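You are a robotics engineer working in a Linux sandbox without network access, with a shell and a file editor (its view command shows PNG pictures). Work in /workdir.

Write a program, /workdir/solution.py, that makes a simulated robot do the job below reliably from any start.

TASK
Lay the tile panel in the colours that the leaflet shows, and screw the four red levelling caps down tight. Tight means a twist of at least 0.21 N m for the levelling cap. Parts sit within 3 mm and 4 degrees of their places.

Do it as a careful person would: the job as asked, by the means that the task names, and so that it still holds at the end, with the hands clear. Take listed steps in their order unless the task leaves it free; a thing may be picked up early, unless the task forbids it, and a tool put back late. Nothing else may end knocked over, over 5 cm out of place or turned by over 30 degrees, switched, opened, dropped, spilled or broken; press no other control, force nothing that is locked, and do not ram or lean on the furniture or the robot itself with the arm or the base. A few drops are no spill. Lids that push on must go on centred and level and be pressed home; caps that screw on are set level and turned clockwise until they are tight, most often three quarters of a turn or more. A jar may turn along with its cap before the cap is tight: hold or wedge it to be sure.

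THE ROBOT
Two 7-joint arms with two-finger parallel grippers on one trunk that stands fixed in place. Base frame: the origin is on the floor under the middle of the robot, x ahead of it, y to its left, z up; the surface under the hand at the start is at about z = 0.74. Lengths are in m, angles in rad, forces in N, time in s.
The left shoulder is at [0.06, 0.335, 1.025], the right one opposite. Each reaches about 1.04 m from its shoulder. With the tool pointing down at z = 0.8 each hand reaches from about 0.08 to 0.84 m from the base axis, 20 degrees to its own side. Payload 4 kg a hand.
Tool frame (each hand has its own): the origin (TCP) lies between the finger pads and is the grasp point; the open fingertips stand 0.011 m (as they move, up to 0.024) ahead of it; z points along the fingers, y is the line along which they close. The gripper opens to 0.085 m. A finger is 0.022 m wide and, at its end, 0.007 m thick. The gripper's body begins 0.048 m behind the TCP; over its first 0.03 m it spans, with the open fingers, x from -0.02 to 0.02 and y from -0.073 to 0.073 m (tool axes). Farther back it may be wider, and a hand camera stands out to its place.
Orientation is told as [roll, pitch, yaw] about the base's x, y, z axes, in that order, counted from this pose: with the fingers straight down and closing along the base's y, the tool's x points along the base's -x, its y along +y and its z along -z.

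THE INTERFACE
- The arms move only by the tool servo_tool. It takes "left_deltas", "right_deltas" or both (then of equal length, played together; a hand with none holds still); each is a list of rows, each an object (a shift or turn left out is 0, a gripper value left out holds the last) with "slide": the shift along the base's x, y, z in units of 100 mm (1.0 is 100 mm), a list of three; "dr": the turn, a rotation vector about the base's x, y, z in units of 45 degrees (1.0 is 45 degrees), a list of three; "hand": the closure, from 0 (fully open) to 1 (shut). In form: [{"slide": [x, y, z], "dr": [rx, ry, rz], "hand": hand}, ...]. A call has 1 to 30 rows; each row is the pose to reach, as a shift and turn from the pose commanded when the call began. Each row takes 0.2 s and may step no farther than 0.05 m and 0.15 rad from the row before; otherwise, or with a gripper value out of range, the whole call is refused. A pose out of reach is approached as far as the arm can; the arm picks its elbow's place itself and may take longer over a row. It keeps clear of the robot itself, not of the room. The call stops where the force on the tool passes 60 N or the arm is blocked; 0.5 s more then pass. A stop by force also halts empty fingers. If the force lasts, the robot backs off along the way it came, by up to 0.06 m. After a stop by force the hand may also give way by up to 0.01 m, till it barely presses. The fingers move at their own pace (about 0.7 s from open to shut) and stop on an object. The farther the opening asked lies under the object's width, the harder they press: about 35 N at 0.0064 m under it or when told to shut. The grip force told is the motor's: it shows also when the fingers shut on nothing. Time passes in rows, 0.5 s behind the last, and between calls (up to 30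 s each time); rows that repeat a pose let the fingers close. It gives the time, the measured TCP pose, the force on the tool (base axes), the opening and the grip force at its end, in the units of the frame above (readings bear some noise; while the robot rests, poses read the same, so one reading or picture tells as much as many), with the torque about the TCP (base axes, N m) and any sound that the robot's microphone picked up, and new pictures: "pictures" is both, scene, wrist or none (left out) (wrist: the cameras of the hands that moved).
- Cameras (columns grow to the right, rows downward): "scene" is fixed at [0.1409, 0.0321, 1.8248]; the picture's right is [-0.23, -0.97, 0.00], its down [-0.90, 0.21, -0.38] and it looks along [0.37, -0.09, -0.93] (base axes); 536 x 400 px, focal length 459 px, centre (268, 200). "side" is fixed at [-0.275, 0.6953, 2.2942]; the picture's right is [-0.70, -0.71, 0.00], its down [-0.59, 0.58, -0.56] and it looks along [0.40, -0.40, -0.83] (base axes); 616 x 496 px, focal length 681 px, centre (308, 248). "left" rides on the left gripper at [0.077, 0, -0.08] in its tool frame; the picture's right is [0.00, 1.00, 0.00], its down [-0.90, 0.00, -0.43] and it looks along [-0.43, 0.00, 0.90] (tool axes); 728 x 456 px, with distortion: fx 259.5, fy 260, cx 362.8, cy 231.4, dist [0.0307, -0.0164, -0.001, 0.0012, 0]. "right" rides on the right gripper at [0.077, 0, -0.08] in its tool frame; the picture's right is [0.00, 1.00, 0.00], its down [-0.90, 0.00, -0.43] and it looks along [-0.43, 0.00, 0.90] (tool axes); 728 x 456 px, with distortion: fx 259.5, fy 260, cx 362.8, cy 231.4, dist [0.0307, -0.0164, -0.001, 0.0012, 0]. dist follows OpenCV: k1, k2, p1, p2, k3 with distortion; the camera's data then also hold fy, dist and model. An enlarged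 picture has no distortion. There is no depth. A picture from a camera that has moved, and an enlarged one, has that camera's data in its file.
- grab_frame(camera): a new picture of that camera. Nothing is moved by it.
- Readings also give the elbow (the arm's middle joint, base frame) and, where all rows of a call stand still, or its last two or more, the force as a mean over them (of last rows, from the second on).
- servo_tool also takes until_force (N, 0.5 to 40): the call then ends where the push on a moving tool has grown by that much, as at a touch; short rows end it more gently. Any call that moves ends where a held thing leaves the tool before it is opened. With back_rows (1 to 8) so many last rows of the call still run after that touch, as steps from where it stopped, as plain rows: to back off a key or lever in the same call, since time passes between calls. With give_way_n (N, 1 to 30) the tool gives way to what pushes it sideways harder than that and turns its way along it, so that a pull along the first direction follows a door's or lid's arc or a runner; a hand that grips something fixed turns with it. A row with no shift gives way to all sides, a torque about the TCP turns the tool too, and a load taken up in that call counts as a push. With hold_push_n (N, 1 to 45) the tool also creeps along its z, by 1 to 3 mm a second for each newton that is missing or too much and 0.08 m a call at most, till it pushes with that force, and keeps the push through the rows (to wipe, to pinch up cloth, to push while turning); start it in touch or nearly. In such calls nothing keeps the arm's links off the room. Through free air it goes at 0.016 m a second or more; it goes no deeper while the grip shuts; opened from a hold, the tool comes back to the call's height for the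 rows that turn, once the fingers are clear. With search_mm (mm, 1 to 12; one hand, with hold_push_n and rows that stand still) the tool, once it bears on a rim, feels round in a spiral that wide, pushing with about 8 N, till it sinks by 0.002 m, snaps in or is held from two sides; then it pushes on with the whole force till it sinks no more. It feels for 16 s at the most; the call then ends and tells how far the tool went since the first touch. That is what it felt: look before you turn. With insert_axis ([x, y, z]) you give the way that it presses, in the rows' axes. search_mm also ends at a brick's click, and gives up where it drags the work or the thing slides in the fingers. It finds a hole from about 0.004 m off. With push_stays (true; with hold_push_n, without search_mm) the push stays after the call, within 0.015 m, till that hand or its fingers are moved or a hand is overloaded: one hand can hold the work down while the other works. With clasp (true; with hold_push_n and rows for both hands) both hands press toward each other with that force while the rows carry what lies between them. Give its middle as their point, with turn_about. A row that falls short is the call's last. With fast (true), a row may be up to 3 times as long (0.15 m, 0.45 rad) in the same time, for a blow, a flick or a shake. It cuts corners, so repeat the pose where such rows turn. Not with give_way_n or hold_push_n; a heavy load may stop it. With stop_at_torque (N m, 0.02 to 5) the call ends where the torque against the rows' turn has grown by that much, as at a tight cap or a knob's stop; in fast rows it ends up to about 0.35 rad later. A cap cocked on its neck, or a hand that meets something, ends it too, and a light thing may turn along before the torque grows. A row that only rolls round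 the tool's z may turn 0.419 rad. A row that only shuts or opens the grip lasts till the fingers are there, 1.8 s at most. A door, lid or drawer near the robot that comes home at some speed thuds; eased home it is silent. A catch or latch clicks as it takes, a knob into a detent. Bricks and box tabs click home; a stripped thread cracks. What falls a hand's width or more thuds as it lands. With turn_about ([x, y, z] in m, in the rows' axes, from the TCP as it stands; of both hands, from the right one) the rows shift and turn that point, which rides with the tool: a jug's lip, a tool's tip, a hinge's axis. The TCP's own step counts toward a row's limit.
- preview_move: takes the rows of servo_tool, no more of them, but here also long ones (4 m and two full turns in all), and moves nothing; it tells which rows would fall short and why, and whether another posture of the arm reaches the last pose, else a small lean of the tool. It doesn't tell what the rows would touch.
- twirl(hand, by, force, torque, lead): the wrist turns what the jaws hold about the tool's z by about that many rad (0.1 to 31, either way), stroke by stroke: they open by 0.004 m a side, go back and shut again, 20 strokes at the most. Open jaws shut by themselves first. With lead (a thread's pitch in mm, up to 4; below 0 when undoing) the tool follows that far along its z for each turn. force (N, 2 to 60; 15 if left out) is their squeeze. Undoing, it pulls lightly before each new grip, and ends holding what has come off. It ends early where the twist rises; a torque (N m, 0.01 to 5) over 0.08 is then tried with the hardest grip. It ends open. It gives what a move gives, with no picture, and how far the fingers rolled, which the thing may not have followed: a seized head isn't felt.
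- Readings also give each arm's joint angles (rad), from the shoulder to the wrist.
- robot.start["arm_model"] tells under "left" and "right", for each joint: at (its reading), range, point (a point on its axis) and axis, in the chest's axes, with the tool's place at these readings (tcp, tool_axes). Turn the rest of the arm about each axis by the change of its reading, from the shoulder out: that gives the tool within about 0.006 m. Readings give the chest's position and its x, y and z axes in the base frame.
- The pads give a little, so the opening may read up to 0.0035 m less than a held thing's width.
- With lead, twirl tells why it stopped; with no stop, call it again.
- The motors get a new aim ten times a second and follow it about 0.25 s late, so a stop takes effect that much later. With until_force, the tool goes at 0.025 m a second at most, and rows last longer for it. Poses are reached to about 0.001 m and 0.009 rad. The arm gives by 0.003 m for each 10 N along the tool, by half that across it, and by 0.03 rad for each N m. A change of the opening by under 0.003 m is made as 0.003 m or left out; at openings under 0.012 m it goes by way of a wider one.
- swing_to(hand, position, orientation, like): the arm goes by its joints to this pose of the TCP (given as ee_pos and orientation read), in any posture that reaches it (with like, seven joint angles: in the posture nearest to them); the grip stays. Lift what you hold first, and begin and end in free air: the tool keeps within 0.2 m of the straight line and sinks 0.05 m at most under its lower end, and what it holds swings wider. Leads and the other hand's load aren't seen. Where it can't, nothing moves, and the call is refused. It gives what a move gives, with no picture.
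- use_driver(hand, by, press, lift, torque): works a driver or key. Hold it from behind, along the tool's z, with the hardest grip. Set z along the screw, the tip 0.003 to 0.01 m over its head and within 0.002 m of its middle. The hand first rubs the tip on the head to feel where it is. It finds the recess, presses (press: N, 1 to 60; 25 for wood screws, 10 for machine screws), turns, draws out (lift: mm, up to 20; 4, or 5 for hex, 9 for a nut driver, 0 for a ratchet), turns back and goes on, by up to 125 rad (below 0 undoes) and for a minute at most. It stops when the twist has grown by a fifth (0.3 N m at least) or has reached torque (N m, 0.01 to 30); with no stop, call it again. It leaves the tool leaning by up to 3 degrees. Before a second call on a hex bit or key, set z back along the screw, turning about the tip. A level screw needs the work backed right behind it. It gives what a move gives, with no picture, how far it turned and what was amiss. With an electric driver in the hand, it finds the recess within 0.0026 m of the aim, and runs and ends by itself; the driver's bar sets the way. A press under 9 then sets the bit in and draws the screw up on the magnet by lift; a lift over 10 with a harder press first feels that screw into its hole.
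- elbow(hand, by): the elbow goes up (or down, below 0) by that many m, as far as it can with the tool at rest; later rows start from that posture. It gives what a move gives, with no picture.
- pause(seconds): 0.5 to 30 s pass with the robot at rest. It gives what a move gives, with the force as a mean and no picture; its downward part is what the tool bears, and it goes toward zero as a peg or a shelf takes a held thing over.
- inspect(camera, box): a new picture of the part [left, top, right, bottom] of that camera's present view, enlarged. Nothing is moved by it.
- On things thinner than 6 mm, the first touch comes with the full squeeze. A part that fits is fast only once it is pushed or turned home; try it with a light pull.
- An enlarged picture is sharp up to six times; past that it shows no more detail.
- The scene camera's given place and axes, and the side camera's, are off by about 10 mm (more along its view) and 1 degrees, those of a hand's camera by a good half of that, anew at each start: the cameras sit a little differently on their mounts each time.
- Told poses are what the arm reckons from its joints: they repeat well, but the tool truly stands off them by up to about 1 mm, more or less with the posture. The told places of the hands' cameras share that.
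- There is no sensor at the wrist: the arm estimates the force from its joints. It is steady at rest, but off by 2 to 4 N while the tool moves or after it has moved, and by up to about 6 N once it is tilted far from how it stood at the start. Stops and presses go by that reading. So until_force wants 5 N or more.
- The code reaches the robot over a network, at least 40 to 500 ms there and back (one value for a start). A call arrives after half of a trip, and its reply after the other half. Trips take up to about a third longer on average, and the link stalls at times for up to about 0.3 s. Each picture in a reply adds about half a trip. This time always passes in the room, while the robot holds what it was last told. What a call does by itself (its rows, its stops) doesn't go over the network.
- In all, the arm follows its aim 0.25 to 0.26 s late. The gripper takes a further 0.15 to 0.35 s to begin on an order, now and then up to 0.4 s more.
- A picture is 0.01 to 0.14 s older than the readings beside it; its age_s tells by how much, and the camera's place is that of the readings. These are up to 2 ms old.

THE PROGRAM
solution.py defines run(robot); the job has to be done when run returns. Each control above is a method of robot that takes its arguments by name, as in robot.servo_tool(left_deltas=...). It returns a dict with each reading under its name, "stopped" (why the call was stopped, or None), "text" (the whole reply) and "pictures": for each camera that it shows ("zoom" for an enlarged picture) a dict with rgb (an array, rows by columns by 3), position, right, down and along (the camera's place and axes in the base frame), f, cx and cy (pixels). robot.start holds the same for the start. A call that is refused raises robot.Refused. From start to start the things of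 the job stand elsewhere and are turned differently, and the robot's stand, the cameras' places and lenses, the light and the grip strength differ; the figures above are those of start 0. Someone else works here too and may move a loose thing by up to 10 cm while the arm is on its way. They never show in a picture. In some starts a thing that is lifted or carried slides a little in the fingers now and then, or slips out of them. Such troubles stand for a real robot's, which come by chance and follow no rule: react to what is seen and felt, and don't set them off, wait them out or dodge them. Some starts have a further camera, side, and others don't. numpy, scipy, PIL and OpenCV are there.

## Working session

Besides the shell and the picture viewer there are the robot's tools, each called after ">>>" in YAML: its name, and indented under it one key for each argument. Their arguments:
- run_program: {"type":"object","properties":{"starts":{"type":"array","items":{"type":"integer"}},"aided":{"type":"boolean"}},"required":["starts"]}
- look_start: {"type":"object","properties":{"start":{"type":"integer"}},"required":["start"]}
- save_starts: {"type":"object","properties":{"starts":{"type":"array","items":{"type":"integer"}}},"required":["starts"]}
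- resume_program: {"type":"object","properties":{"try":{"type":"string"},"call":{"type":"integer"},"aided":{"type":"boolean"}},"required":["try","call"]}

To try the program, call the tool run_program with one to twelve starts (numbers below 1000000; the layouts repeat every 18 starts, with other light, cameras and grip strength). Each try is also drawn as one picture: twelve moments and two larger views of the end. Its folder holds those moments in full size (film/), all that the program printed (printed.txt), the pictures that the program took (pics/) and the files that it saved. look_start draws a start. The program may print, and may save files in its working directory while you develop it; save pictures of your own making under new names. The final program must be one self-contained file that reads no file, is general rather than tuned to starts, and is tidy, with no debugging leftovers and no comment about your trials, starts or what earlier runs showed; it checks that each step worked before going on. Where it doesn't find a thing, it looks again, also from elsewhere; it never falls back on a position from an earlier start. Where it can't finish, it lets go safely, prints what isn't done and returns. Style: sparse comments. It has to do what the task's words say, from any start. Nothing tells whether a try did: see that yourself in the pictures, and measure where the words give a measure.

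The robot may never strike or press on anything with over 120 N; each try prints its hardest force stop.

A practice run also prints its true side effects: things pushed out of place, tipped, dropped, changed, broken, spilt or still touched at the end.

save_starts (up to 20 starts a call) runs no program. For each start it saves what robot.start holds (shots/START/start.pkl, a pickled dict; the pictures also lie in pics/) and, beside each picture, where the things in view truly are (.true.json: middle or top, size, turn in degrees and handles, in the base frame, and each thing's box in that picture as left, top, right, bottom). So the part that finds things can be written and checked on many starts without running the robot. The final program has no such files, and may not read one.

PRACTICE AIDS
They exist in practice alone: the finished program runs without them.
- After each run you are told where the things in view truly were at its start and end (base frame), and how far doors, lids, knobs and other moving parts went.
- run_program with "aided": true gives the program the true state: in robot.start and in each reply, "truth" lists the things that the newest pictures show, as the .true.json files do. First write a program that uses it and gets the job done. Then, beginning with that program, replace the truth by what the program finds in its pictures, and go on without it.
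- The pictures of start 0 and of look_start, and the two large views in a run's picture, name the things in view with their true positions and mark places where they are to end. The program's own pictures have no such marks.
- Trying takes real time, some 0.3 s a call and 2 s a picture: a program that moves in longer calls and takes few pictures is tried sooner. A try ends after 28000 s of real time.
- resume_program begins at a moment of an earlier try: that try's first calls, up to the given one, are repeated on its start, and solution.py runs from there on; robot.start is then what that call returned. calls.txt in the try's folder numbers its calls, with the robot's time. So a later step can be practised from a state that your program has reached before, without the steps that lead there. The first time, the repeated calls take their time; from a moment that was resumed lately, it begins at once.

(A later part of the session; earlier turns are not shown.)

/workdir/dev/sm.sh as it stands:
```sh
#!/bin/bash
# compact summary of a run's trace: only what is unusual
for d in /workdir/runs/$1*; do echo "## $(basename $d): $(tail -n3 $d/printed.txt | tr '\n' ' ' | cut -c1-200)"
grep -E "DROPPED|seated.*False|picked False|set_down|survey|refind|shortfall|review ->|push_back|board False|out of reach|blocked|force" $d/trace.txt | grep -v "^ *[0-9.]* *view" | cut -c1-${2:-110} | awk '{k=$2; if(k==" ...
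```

>>> run_program:
  starts: [217,218,220,221,224,225]
  aided: true

```text
start 217: the program ran to its end; ended at 968 s after 344 calls; force stops 0; side effects: none; picture: runs/020_start217/film.png
truly, at the start (base frame, m): tile backer board middle [0.543, 0.08, 0.763], turned 167.0 degrees; green wall tile middle [0.515, 0.378, 0.755], turned -96.0 degrees; white wall tile middle [0.659, 0.364, 0.755], turned -96.0 degrees; white half tile middle [0.482, -0.312, 0.755], turned -98.0 degrees; yellow wall tile middle [0.417, -0.254, 0.755], turned -98.0 degrees; green half tile middle [0.496, -0.217, 0.755], turned -98.0 degrees; white wall tile middle [0.417, 0.328, 0.755], turned -113.0 degrees; green wall tile middle [0.587, 0.371, 0.755], turned -96.0 degrees; blue border tile middle [0.541, -0.35, 0.755], turned 84.0 degrees; blue border tile middle [0.595, -0.28, 0.755], turned -98.0 degrees; levelling cap middle [0.656, -0.195, 0.761], turned -152.0 degrees; levelling cap middle [0.653, -0.265, 0.761], turned -98.0 degrees; levelling cap middle [0.646, -0.312, 0.761], turned -98.0 degrees; levelling cap middle [0.639, -0.36, 0.761], turned -98.0 degrees; small tile board middle [0.531, -0.271, 0.744], turned -98.0 degrees; long tile board middle [0.551, 0.375, 0.744], turned -96.0 degrees
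truly, at the end (base frame, m): tile backer board middle [0.543, 0.08, 0.763], turned 167.0 degrees; green wall tile middle [0.627, 0.12, 0.767], turned -13.0 degrees; white wall tile middle [0.604, 0.022, 0.767], turned 167.0 degrees; white half tile middle [0.651, 0.063, 0.767], turned -13.0 degrees; yellow wall tile middle [0.545, 0.088, 0.767], turned -13.0 degrees; green half tile middle [0.439, 0.113, 0.767], turned -13.0 degrees; white wall tile middle [0.485, 0.153, 0.767], turned 167.0 degrees; green wall tile middle [0.463, 0.056, 0.767], turned 167.0 degrees; blue border tile middle [0.596, -0.014, 0.767], turned 167.0 degrees; blue border tile middle [0.455, 0.019, 0.767], turned -13.0 degrees; levelling cap middle [0.61, 0.047, 0.785], turned -137.0 degrees; levelling cap middle [0.551, 0.112, 0.785], turned 53.0 degrees; levelling cap middle [0.469, 0.08, 0.785], turned 65.0 degrees; levelling cap middle [0.528, 0.015, 0.785], turned 150.0 degrees; long tile board middle [0.551, 0.375, 0.744], turned -96.0 degrees; small tile board middle [0.531, -0.271, 0.744], turned -98.0 degrees
The panel is laid and its four caps are tight.
clock 968 real 1432 views 77 drops 1

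start 218: the program ran to its end; ended at 561 s after 270 calls; force stops 0; side effects: none; picture: runs/020_start218/film.png
truly, at the start (base frame, m): tile backer board middle [0.57, 0.098, 0.763], turned -61.0 degrees; green wall tile middle [0.504, 0.42, 0.755], turned -90.0 degrees; white wall tile middle [0.674, 0.479, 0.755], turned 79.0 degrees; white half tile middle [0.515, -0.277, 0.755], turned -90.0 degrees; yellow wall tile middle [0.448, -0.248, 0.755], turned 88.0 degrees; green half tile middle [0.515, -0.181, 0.755], turned -90.0 degrees; white wall tile middle [0.406, 0.388, 0.755], turned -116.0 degrees; green wall tile middle [0.576, 0.42, 0.755], turned -90.0 degrees; blue border tile middle [0.575, -0.228, 0.755], turned -90.0 degrees; blue border tile middle [0.632, -0.306, 0.755], turned 89.0 degrees; levelling cap middle [0.62, -0.171, 0.761], turned -176.0 degrees; levelling cap middle [0.678, -0.203, 0.761], turned -90.0 degrees; levelling cap middle [0.678, -0.251, 0.761], turned -90.0 degrees; levelling cap middle [0.678, -0.299, 0.761], turned -90.0 degrees; small tile board middle [0.558, -0.228, 0.744], turned -90.0 degrees; long tile board middle [0.54, 0.42, 0.744], turned -90.0 degrees
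truly, at the end (base frame, m): tile backer board middle [0.57, 0.098, 0.763], turned -61.0 degrees; green wall tile middle [0.484, 0.134, 0.767], turned -61.0 degrees; white wall tile middle [0.674, 0.479, 0.755], turned 79.0 degrees; white half tile middle [0.51, 0.189, 0.767], turned -61.0 degrees; yellow wall tile middle [0.448, -0.248, 0.755], turned 88.0 degrees; green half tile middle [0.515, -0.181, 0.755], turned -90.0 degrees; white wall tile middle [0.555, 0.007, 0.767], turned 119.0 degrees; green wall tile middle [0.576, 0.42, 0.755], turned -90.0 degrees; blue border tile middle [0.575, -0.228, 0.755], turned -90.0 degrees; blue border tile middle [0.632, -0.306, 0.755], turned 89.0 degrees; levelling cap middle [0.62, -0.171, 0.761], turned -176.0 degrees; levelling cap middle [0.678, -0.203, 0.761], turned -90.0 degrees; levelling cap middle [0.678, -0.251, 0.761], turned -90.0 degrees; levelling cap middle [0.678, -0.299, 0.761], turned -90.0 degrees; long tile board middle [0.54, 0.42, 0.744], turned -90.0 degrees; small tile board middle [0.558, -0.228, 0.744], turned -90.0 degrees
Stopped: no white half tile could be picked up.
Not done: white half tile, yellow long tile, green half tile, white long tile, green long tile, blue border tile, blue border tile, levelling cap, levelling cap, levelling cap, levelling cap
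clock 561 real 622 views 53 drops 0

start 220: the program ran to its end; ended at 944 s after 391 calls; force stops 0; side effects: none; picture: runs/020_start220/film.png
truly, at the start (base frame, m): tile backer board middle [0.596, 0.007, 0.763], turned -163.0 degrees; green wall tile middle [0.56, 0.315, 0.755], turned -98.0 degrees; white wall tile middle [0.729, 0.368, 0.755], turned -112.0 degrees; white half tile middle [0.527, -0.385, 0.755], turned -94.0 degrees; yellow wall tile middle [0.458, -0.333, 0.755], turned -94.0 degrees; green half tile middle [0.533, -0.29, 0.755], turned -94.0 degrees; white wall tile middle [0.488, 0.325, 0.755], turned -98.0 degrees; green wall tile middle [0.631, 0.305, 0.755], turned -98.0 degrees; blue border tile middle [0.59, -0.341, 0.755], turned -94.0 degrees; blue border tile middle [0.637, -0.345, 0.755], turned -94.0 degrees; levelling cap middle [0.698, -0.277, 0.761], turned -94.0 degrees; levelling cap middle [0.694, -0.324, 0.761], turned -94.0 degrees; levelling cap middle [0.691, -0.372, 0.761], turned -94.0 degrees; levelling cap middle [0.678, -0.439, 0.761], turned 43.0 degrees; small tile board middle [0.573, -0.34, 0.744], turned -94.0 degrees; long tile board middle [0.595, 0.31, 0.744], turned -98.0 degrees
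truly, at the end (base frame, m): tile backer board middle [0.595, 0.007, 0.763], turned -163.0 degrees; green wall tile middle [0.647, 0.084, 0.767], turned 17.0 degrees; white wall tile middle [0.676, -0.011, 0.767], turned -163.0 degrees; white half tile middle [0.697, 0.048, 0.767], turned 17.0 degrees; yellow wall tile middle [0.593, 0.015, 0.767], turned 18.0 degrees; green half tile middle [0.488, -0.017, 0.767], turned 17.0 degrees; white wall tile middle [0.509, 0.041, 0.767], turned -163.0 degrees; green wall tile middle [0.538, -0.054, 0.767], turned -163.0 degrees; blue border tile middle [0.688, -0.047, 0.767], turned 17.0 degrees; blue border tile middle [0.549, -0.09, 0.767], turned 17.0 degrees; levelling cap middle [0.615, -0.057, 0.785], turned 134.0 degrees; levelling cap middle [0.531, -0.03, 0.785], turned 60.0 degrees; levelling cap middle [0.669, 0.013, 0.785], turned 136.0 degrees; levelling cap middle [0.585, 0.039, 0.785], turned 18.0 degrees; small tile board middle [0.573, -0.34, 0.744], turned -94.0 degrees; long tile board middle [0.595, 0.31, 0.744], turned -98.0 degrees
The panel is laid and its four caps are tight.
clock 944 real 1364 views 73 drops 0

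start 221: the program ran to its end; ended at 956 s after 391 calls; force stops 0; side effects: none; picture: runs/020_start221/film.png
truly, at the start (base frame, m): tile backer board middle [0.579, 0.069, 0.763], turned 174.0 degrees; green wall tile middle [0.559, 0.312, 0.755], turned 106.0 degrees; white wall tile middle [0.686, 0.418, 0.755], turned -77.0 degrees; white half tile middle [0.556, -0.343, 0.755], turned -64.0 degrees; yellow wall tile middle [0.463, -0.324, 0.755], turned -70.0 degrees; green half tile middle [0.543, -0.213, 0.755], turned -84.0 degrees; white wall tile middle [0.476, 0.368, 0.755], turned -77.0 degrees; green wall tile middle [0.625, 0.416, 0.755], turned -78.0 degrees; blue border tile middle [0.607, -0.255, 0.755], turned -84.0 degrees; blue border tile middle [0.662, -0.333, 0.755], turned -88.0 degrees; levelling cap middle [0.702, -0.173, 0.761], turned -84.0 degrees; levelling cap middle [0.707, -0.221, 0.761], turned -84.0 degrees; levelling cap middle [0.712, -0.268, 0.761], turned -84.0 degrees; levelling cap middle [0.728, -0.329, 0.761], turned 140.0 degrees; small tile board middle [0.59, -0.256, 0.744], turned -84.0 degrees; long tile board middle [0.581, 0.393, 0.744], turned -77.0 degrees
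truly, at the end (base frame, m): tile backer board middle [0.579, 0.069, 0.763], turned 174.0 degrees; green wall tile middle [0.657, 0.119, 0.767], turned 173.0 degrees; white wall tile middle [0.646, 0.02, 0.767], turned 174.0 degrees; white half tile middle [0.687, 0.065, 0.767], turned -6.0 degrees; yellow wall tile middle [0.579, 0.077, 0.767], turned -6.0 degrees; green half tile middle [0.471, 0.09, 0.767], turned -6.0 degrees; white wall tile middle [0.513, 0.136, 0.767], turned 174.0 degrees; green wall tile middle [0.502, 0.036, 0.767], turned 174.0 degrees; blue border tile middle [0.642, -0.018, 0.767], turned -6.0 degrees; blue border tile middle [0.498, -0.001, 0.767], turned -6.0 degrees; levelling cap middle [0.571, 0.003, 0.785], turned 113.0 degrees; levelling cap middle [0.505, 0.061, 0.785], turned 110.0 degrees; levelling cap middle [0.582, 0.102, 0.785], turned 77.0 degrees; levelling cap middle [0.649, 0.044, 0.785], turned -59.0 degrees; long tile board middle [0.581, 0.393, 0.744], turned -77.0 degrees; small tile board middle [0.59, -0.256, 0.744], turned -84.0 degrees
The panel is laid and its four caps are tight.
clock 955 real 1402 views 72 drops 0

start 224: the program ran to its end; ended at 519 s after 247 calls; force stops 0; side effects: none; picture: runs/020_start224/film.png
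truly, at the start (base frame, m): tile backer board middle [0.479, -0.01, 0.763], turned -168.0 degrees; green wall tile middle [0.488, 0.34, 0.755], turned -67.0 degrees; white wall tile middle [0.621, 0.396, 0.755], turned -67.0 degrees; white half tile middle [0.447, -0.335, 0.755], turned -85.0 degrees; yellow wall tile middle [0.371, -0.293, 0.755], turned -85.0 degrees; green half tile middle [0.438, -0.239, 0.755], turned -85.0 degrees; white wall tile middle [0.397, 0.347, 0.755], turned -74.0 degrees; green wall tile middle [0.555, 0.368, 0.755], turned -67.0 degrees; blue border tile middle [0.502, -0.281, 0.755], turned -85.0 degrees; blue border tile middle [0.549, -0.277, 0.755], turned -85.0 degrees; levelling cap middle [0.598, -0.2, 0.761], turned -85.0 degrees; levelling cap middle [0.603, -0.248, 0.761], turned -85.0 degrees; levelling cap middle [0.607, -0.296, 0.761], turned -85.0 degrees; levelling cap middle [0.606, -0.366, 0.761], turned 147.0 degrees; small tile board middle [0.485, -0.283, 0.744], turned -85.0 degrees; tile leaflet middle [0.847, 0.078, 0.873], turned -94.0 degrees
truly, at the end (base frame, m): tile backer board middle [0.479, -0.01, 0.763], turned -168.0 degrees; green wall tile middle [0.488, 0.34, 0.755], turned -67.0 degrees; white wall tile middle [0.621, 0.396, 0.755], turned -67.0 degrees; white half tile middle [0.584, 0.02, 0.767], turned 12.0 degrees; yellow wall tile middle [0.477, -0.002, 0.767], turned 12.0 degrees; green half tile middle [0.371, -0.024, 0.767], turned 12.0 degrees; white wall tile middle [0.397, 0.032, 0.767], turned -168.0 degrees; green wall tile middle [0.538, 0.061, 0.767], turned 12.0 degrees; blue border tile middle [0.502, -0.281, 0.755], turned -85.0 degrees; blue border tile middle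 [0.549, -0.277, 0.755], turned -85.0 degrees; levelling cap middle [0.598, -0.2, 0.761], turned -85.0 degrees; levelling cap middle [0.603, -0.248, 0.761], turned -85.0 degrees; levelling cap middle [0.607, -0.296, 0.761], turned -85.0 degrees; levelling cap middle [0.606, -0.366, 0.761], turned 147.0 degrees; long tile board middle [0.521, 0.354, 0.744], turned -67.0 degrees; small tile board middle [0.485, -0.283, 0.744], turned -85.0 degrees
Stopped: no green half tile could be picked up.
Not done: green half tile, white long tile, green long tile, blue border tile, blue border tile, levelling cap, levelling cap, levelling cap, levelling cap
clock 518 real 591 views 57 drops 1

start 225: the program ran to its end; ended at 1011 s after 367 calls; force stops 0; side effects: none; picture: runs/020_start225/film.png
truly, at the start (base frame, m): tile backer board middle [0.577, -0.055, 0.763], turned 95.0 degrees; green wall tile middle [0.473, 0.287, 0.755], turned -93.0 degrees; white wall tile middle [0.632, 0.348, 0.755], turned -97.0 degrees; white half tile middle [0.423, -0.33, 0.755], turned -64.0 degrees; yellow wall tile middle [0.418, -0.467, 0.755], turned 63.0 degrees; green half tile middle [0.513, -0.345, 0.755], turned -90.0 degrees; white wall tile middle [0.401, 0.29, 0.755], turned -93.0 degrees; green wall tile middle [0.545, 0.283, 0.755], turned -93.0 degrees; blue border tile middle [0.573, -0.393, 0.755], turned -90.0 degrees; blue border tile middle [0.62, -0.393, 0.755], turned -90.0 degrees; levelling cap middle [0.676, -0.321, 0.761], turned -90.0 degrees; levelling cap middle [0.508, -0.459, 0.761], turned -105.0 degrees; levelling cap middle [0.676, -0.417, 0.761], turned -90.0 degrees; levelling cap middle [0.676, -0.465, 0.761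], turned -90.0 degrees; small tile board middle [0.556, -0.393, 0.744], turned -90.0 degrees; long tile board middle [0.509, 0.285, 0.744], turned -93.0 degrees
truly, at the end (base frame, m): tile backer board middle [0.576, -0.055, 0.763], turned 95.0 degrees; green wall tile middle [0.641, -0.121, 0.767], turned -85.0 degrees; white wall tile middle [0.541, -0.131, 0.767], turned -84.0 degrees; white half tile middle [0.594, -0.163, 0.767], turned -85.0 degrees; yellow wall tile middle [0.585, -0.054, 0.767], turned 95.0 degrees; green half tile middle [0.575, 0.054, 0.767], turned -84.0 degrees; white wall tile middle [0.628, 0.023, 0.767], turned -85.0 degrees; green wall tile middle [0.528, 0.013, 0.767], turned -85.0 degrees; blue border tile middle [0.491, 0.01, 0.767], turned -85.0 degrees; blue border tile middle [0.504, -0.134, 0.767], turned -85.0 degrees; levelling cap middle [0.566, -0.128, 0.785], turned 117.0 degrees; levelling cap middle [0.553, 0.016, 0.785], turned 93.0 degrees; levelling cap middle [0.609, -0.052, 0.785], turned 95.0 degrees; levelling cap middle [0.51, -0.061, 0.785], turned 89.0 degrees; small tile board middle [0.556, -0.393, 0.744], turned -90.0 degrees; long tile board middle [0.509, 0.285, 0.744], turned -93.0 degrees
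The panel is laid and its four caps are tight.
clock 1011 real 1425 views 73 drops 1
```

```bash
cd /workdir && dev/sm.sh 020 120
```

```text
## 020_start217: The panel is laid and its four caps are tight. clock 968 real 1432 views 77 drops 1 
  99.4 !!!! DROPPED [0.5154 0.3781 0.8300 y1.473 t0.002] w 0.0356
refind_board@349 
 351.9   seated white half tile False [ 1.4  0.6  3.9  4.4 36.7 -6.8] 0.85
 361.2   seated white half tile False [ -2.3   0.3   1.4  -1.5 -87.3  -4.7] 0.8
 369.6 review -> True
refind_board@941 
 944.0   seated white half tile False [ 1.4  0.8  4.  16.2 31.6 -8.2] 0.74
 954.2   seated white half tile False [ -2.3   0.4   1.7  -1.5 -84.   -1.4] 0.7
 962.7 review -> True
## 020_start218: Stopped: no white half tile could be picked up. Not done: white half tile, yellow long tile, green half tile, white long tile, green long tile, blue border tile, blue border tile, levelling cap, level
 176.7   picked False w 0.0593
 190.8   picked False w 0.0597
 204.3   picked False w 0.0593
 223.8   picked False w 0.0597
 238.4   picked False w 0.0597
 253.6   picked False w 0.0593
 269.8   picked False w 0.0587
 284.9   picked False w 0.0587
 300.8   picked False w 0.0597
 319.0   picked False w 0.0593
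 333.3   picked False w 0.0593
 367.1   seated white half tile False [ -3.6   0.3   1.6   1.3 -68.3   4. ] 0.77
 385.2   picked False w 0.0597
 405.6   picked False w 0.0593
 419.3   picked False w 0.0597
 438.9   picked False w 0.0593
 453.4   picked False w 0.0593
 467.0   picked False w 0.0593
 494.0   picked False w 0.0593
 507.9   picked False w 0.0597
 521.4   picked False w 0.0597
 542.1   picked False w 0.0593
 555.5   picked False w 0.0593
## 020_start220: The panel is laid and its four caps are tight. clock 944 real 1364 views 73 drops 0 
set_down@172 refind_board@399 
 401.8 review -> True
refind_board@934 
 937.2 review -> True
## 020_start221: The panel is laid and its four caps are tight. clock 955 real 1402 views 72 drops 0 
set_down@174 refind_board@414 
 417.2 review -> True
refind_board@943 
 946.1   seated blue border tile False [-3.1 -0.3  0.   0.  -0.   4.9] 0.88
 950.7 review -> True
## 020_start224: Stopped: no green half tile could be picked up. Not done: green half tile, white long tile, green long tile, blue border tile, blue border tile, levelling cap, levelling cap, levelling cap, levelling 
 256.9 !!!! DROPPED [0.4003 -0.1182 0.8283 y2.602 t0.007] w 0.0345
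 274.9   picked False w 0.0513
 306.9   seated green half tile False [ 2.3 -0.  -0.4  7.2 99.5 -4.1] 0.76
 324.1   picked False w 0.0592
 343.4   picked False w 0.0597
 361.4   picked False w 0.0592
 381.1   picked False w 0.0597
 400.5   picked False w 0.0597
 418.2   picked False w 0.0592
 431.8   picked False w 0.0597
 450.3   picked False w 0.0597
 469.3   picked False w 0.0592
 488.0   picked False w 0.0589
 501.3   picked False w 0.0597
 515.0   picked False w 0.0589
## 020_start225: The panel is laid and its four caps are tight. clock 1011 real 1425 views 73 drops 1 
 192.6   picked False w 0.0587
 208.0 !!!! DROPPED [0.4946 -0.2684 0.8306 y-1.292 t0.046] w 0.0355
refind_board@434 
 439.7 review -> True
refind_board@1001 
1004.3 review -> True
```

```bash
cd /workdir && f() { awk -v a=$2 -v b=$3 '$1>=a && $1<=b' runs/$1/trace.txt | cut -c1-175 | sed 's/res \[[^]]*\]//'; echo; }; f 020_start218 160 205; f 020_start218 334 368; f 020_start225 180 200;  f 020_start224 257 292; grep -m3 -E "view .* (install)" <(awk '$1>=306' runs/020_start224/trace.txt) | cut -c1-80; grep -E "view .*" <(awk '$1>=349 && $1<370' runs/020_start217/trace.txt) | cut -c1-80
```

```text
 164.7  view 24 fetch right [0.5168 -0.2730 0.8402 y1.582 t0.000] q7 -1.57  call 69
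 164.7   sees g h 0.515 -0.181 0.762 t0 q0.92; w h 0.515 -0.278 0.764 t0 q0.87; b b 0.639 -0.308 0.753 t0 q0.86; b b 0.571 -0.233 0.770 t8 q0.80; r c 0.677 -0.300 0.775 t0 q0.
 164.7 pick right white half tile [0.5155 -0.2779 0.7638 y1.575 t0.004] grip [ -0.   -0.  -16.8] open 0.059 stretch 0.463
 172.1   lower ends 0.3 mm above
 176.7   picked False w 0.0593
 178.4  view 25 fetch right [0.5159 -0.2779 0.8411 y1.571 t0.001] q7 -1.56  call 77
 178.4   sees g h 0.515 -0.185 0.765 t1 q0.86; g l 0.448 -0.248 0.762 t0 q0.94; w h 0.516 -0.279 0.764 t0 q0.86; b b 0.639 -0.308 0.753 t0 q0.85; b b 0.571 -0.233 0.768 t11 q0
 178.4 pick right white half tile [0.5159 -0.2786 0.7645 y1.564 t0.007] grip [-10.    0.  -16.8] open 0.059 stretch 0.466
 186.5   lower ends -0.1 mm above
 190.8   picked False w 0.0597
 192.5  view 26 fetch right [0.5163 -0.2787 0.8404 y1.564 t0.003] q7 -1.55  call 85
 192.5   sees g h 0.515 -0.182 0.762 t0 q0.87; g l 0.448 -0.248 0.762 t0 q0.91; w h 0.514 -0.278 0.764 t0 q0.86; b b 0.639 -0.308 0.753 t0 q0.86; b b 0.571 -0.233 0.768 t10 q0
 192.5 pick right white half tile [0.5145 -0.2777 0.7642 y1.601 t0.006] grip [ 10.    0.  -16.8] open 0.059 stretch 0.463
 200.0   lower ends -0.1 mm above
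 204.3   picked False w 0.0593

 334.5  view 35 fetch right [0.5167 -0.2781 0.8401 y1.564 t0.004] q7 -1.53  call 157
 334.5   sees g h 0.515 -0.182 0.762 t0 q0.96; w h 0.521 -0.275 0.762 t0 q0.90; y l 0.449 -0.248 0.762 t0 q0.97; b b 0.630 -0.306 0.761 t21 q0.83; b b 0.571 -0.234 0.770 t7 q0
 334.5 pick right white half tile [0.5208 -0.2752 0.7616 y-1.624 t0.000] grip [ -0.   -0.  -16.8] open 0.055 stretch 0.469
 346.6   lower ends -0.7 mm above
 349.9  view 36 pick right [0.5211 -0.2750 0.8287 y-1.623 t0.003] q7 0.94  call 163
 349.9   held [  0.5   0.  -16.6   0.    0.    0. ] -> [ -0.6  -0.4 -16.6   0.   -0.   -0. ] 0.55
 349.9   picked True w 0.0448
 355.4  view 37 hover right [0.5103 0.1889 0.8280 y-1.066 t0.002] q7 1.01  call 165
 355.4   held [ -0.6  -0.4 -16.6   0.   -0.   -0. ] -> [ -0.   -0.2 -16.6  -0.   -0.   -0.2] 0.52
 355.4   board True 0.64 [ 0.5  0.  -0.2 -0.1 -0.2 -4.1]
 364.2    call servo_tool right touch  F [1. 1. 0.] w 0.0448
 364.2   lower ends 5.2 mm above
 367.1  view 38 check right [0.5105 0.1896 0.8361 y-1.068 t0.002] q7 1.02  call 170
 367.1   board True 0.6 [ 0.  -0.6 -0.1 -0.1  0.1 -2. ]
 367.1   seated white half tile False [ -3.6   0.3   1.6   1.3 -68.3   4. ] 0.77

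 186.8   lower ends 0.4 mm above
 189.6    call servo_tool right stopped in row 1 (right hand): the held thing left the tool; the commanded pose is now the measured one  F [-1.  1.  1.] w 0.0380
 192.6   picked False w 0.0587
 194.4  view 24 fetch right [0.4207 -0.3290 0.8395 y-1.114 t0.003] q7 1.85  call 77
 194.4   sees g h 0.506 -0.346 0.761 t0 q0.76; w h 0.415 -0.331 0.763 t5 q0.80
 194.4 pick right white half tile [0.4147 -0.3308 0.7630 y1.983 t0.081] grip [-10.    0.  -16.8] open 0.059 stretch 0.354

 259.4  view 38 install right [0.4003 -0.1182 0.9410 y2.602 t0.002] q7 -1.25  call 119
 259.4   sees g h 0.414 -0.154 0.767 t13 q0.73
 263.1  view 39 fetch right [0.4136 -0.1545 0.8402 y2.423 t0.004] q7 -1.41  call 121
 263.1   sees g h 0.414 -0.156 0.768 t19 q0.83
 263.1 pick right green half tile [0.4137 -0.1563 0.7676 y2.385 t0.337] grip [ 10.    0.  -16.8] open 0.051 stretch 0.397
 270.5   lower ends -0.1 mm above
 274.9   picked False w 0.0513
 280.6  view 40 fetch right [0.4134 -0.1561 0.8406 y-0.754 t0.004] q7 1.07  call 129
 280.6   sees g h 0.408 -0.153 0.768 t17 q0.74
 280.6 pick right green half tile [0.4079 -0.1533 0.7684 y-0.769 t0.292] grip [  0.   -0.  -16.8] open 0.059 stretch 0.359
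 288.5   lower ends 0.4 mm above
 291.9  view 41 pick right [0.4076 -0.1587 0.8404 y-0.769 t0.293] q7 1.17  call 135
 291.9   held [ -0.3   0.  -17.3   0.   -0.3   0. ] -> [  3.    0.3 -17.3   0.   -0.3  -0. ] 0.57
 291.9   picked True w 0.0452

 308.9  view 44 install right [0.3641 -0.0256 0.9408 y0.201 t0.004] q7 1.77 res 
 349.9  view 53 check right [0.4539 0.0198 0.8371 y2.911 t0.003] q7 -1.06 res [-
 351.9  view 54 refind_board right [0.5295 0.0693 0.9607 y2.953 t0.007] q7 -0.96
 361.2  view 55 check left [0.6510 0.0626 0.8597 y2.908 t0.003] q7 -0.05 res [-0
 369.6  view 56 check right [0.6510 0.0640 0.8602 y2.913 t0.003] q7 -0.83 res [-
 369.6 review -> True
```

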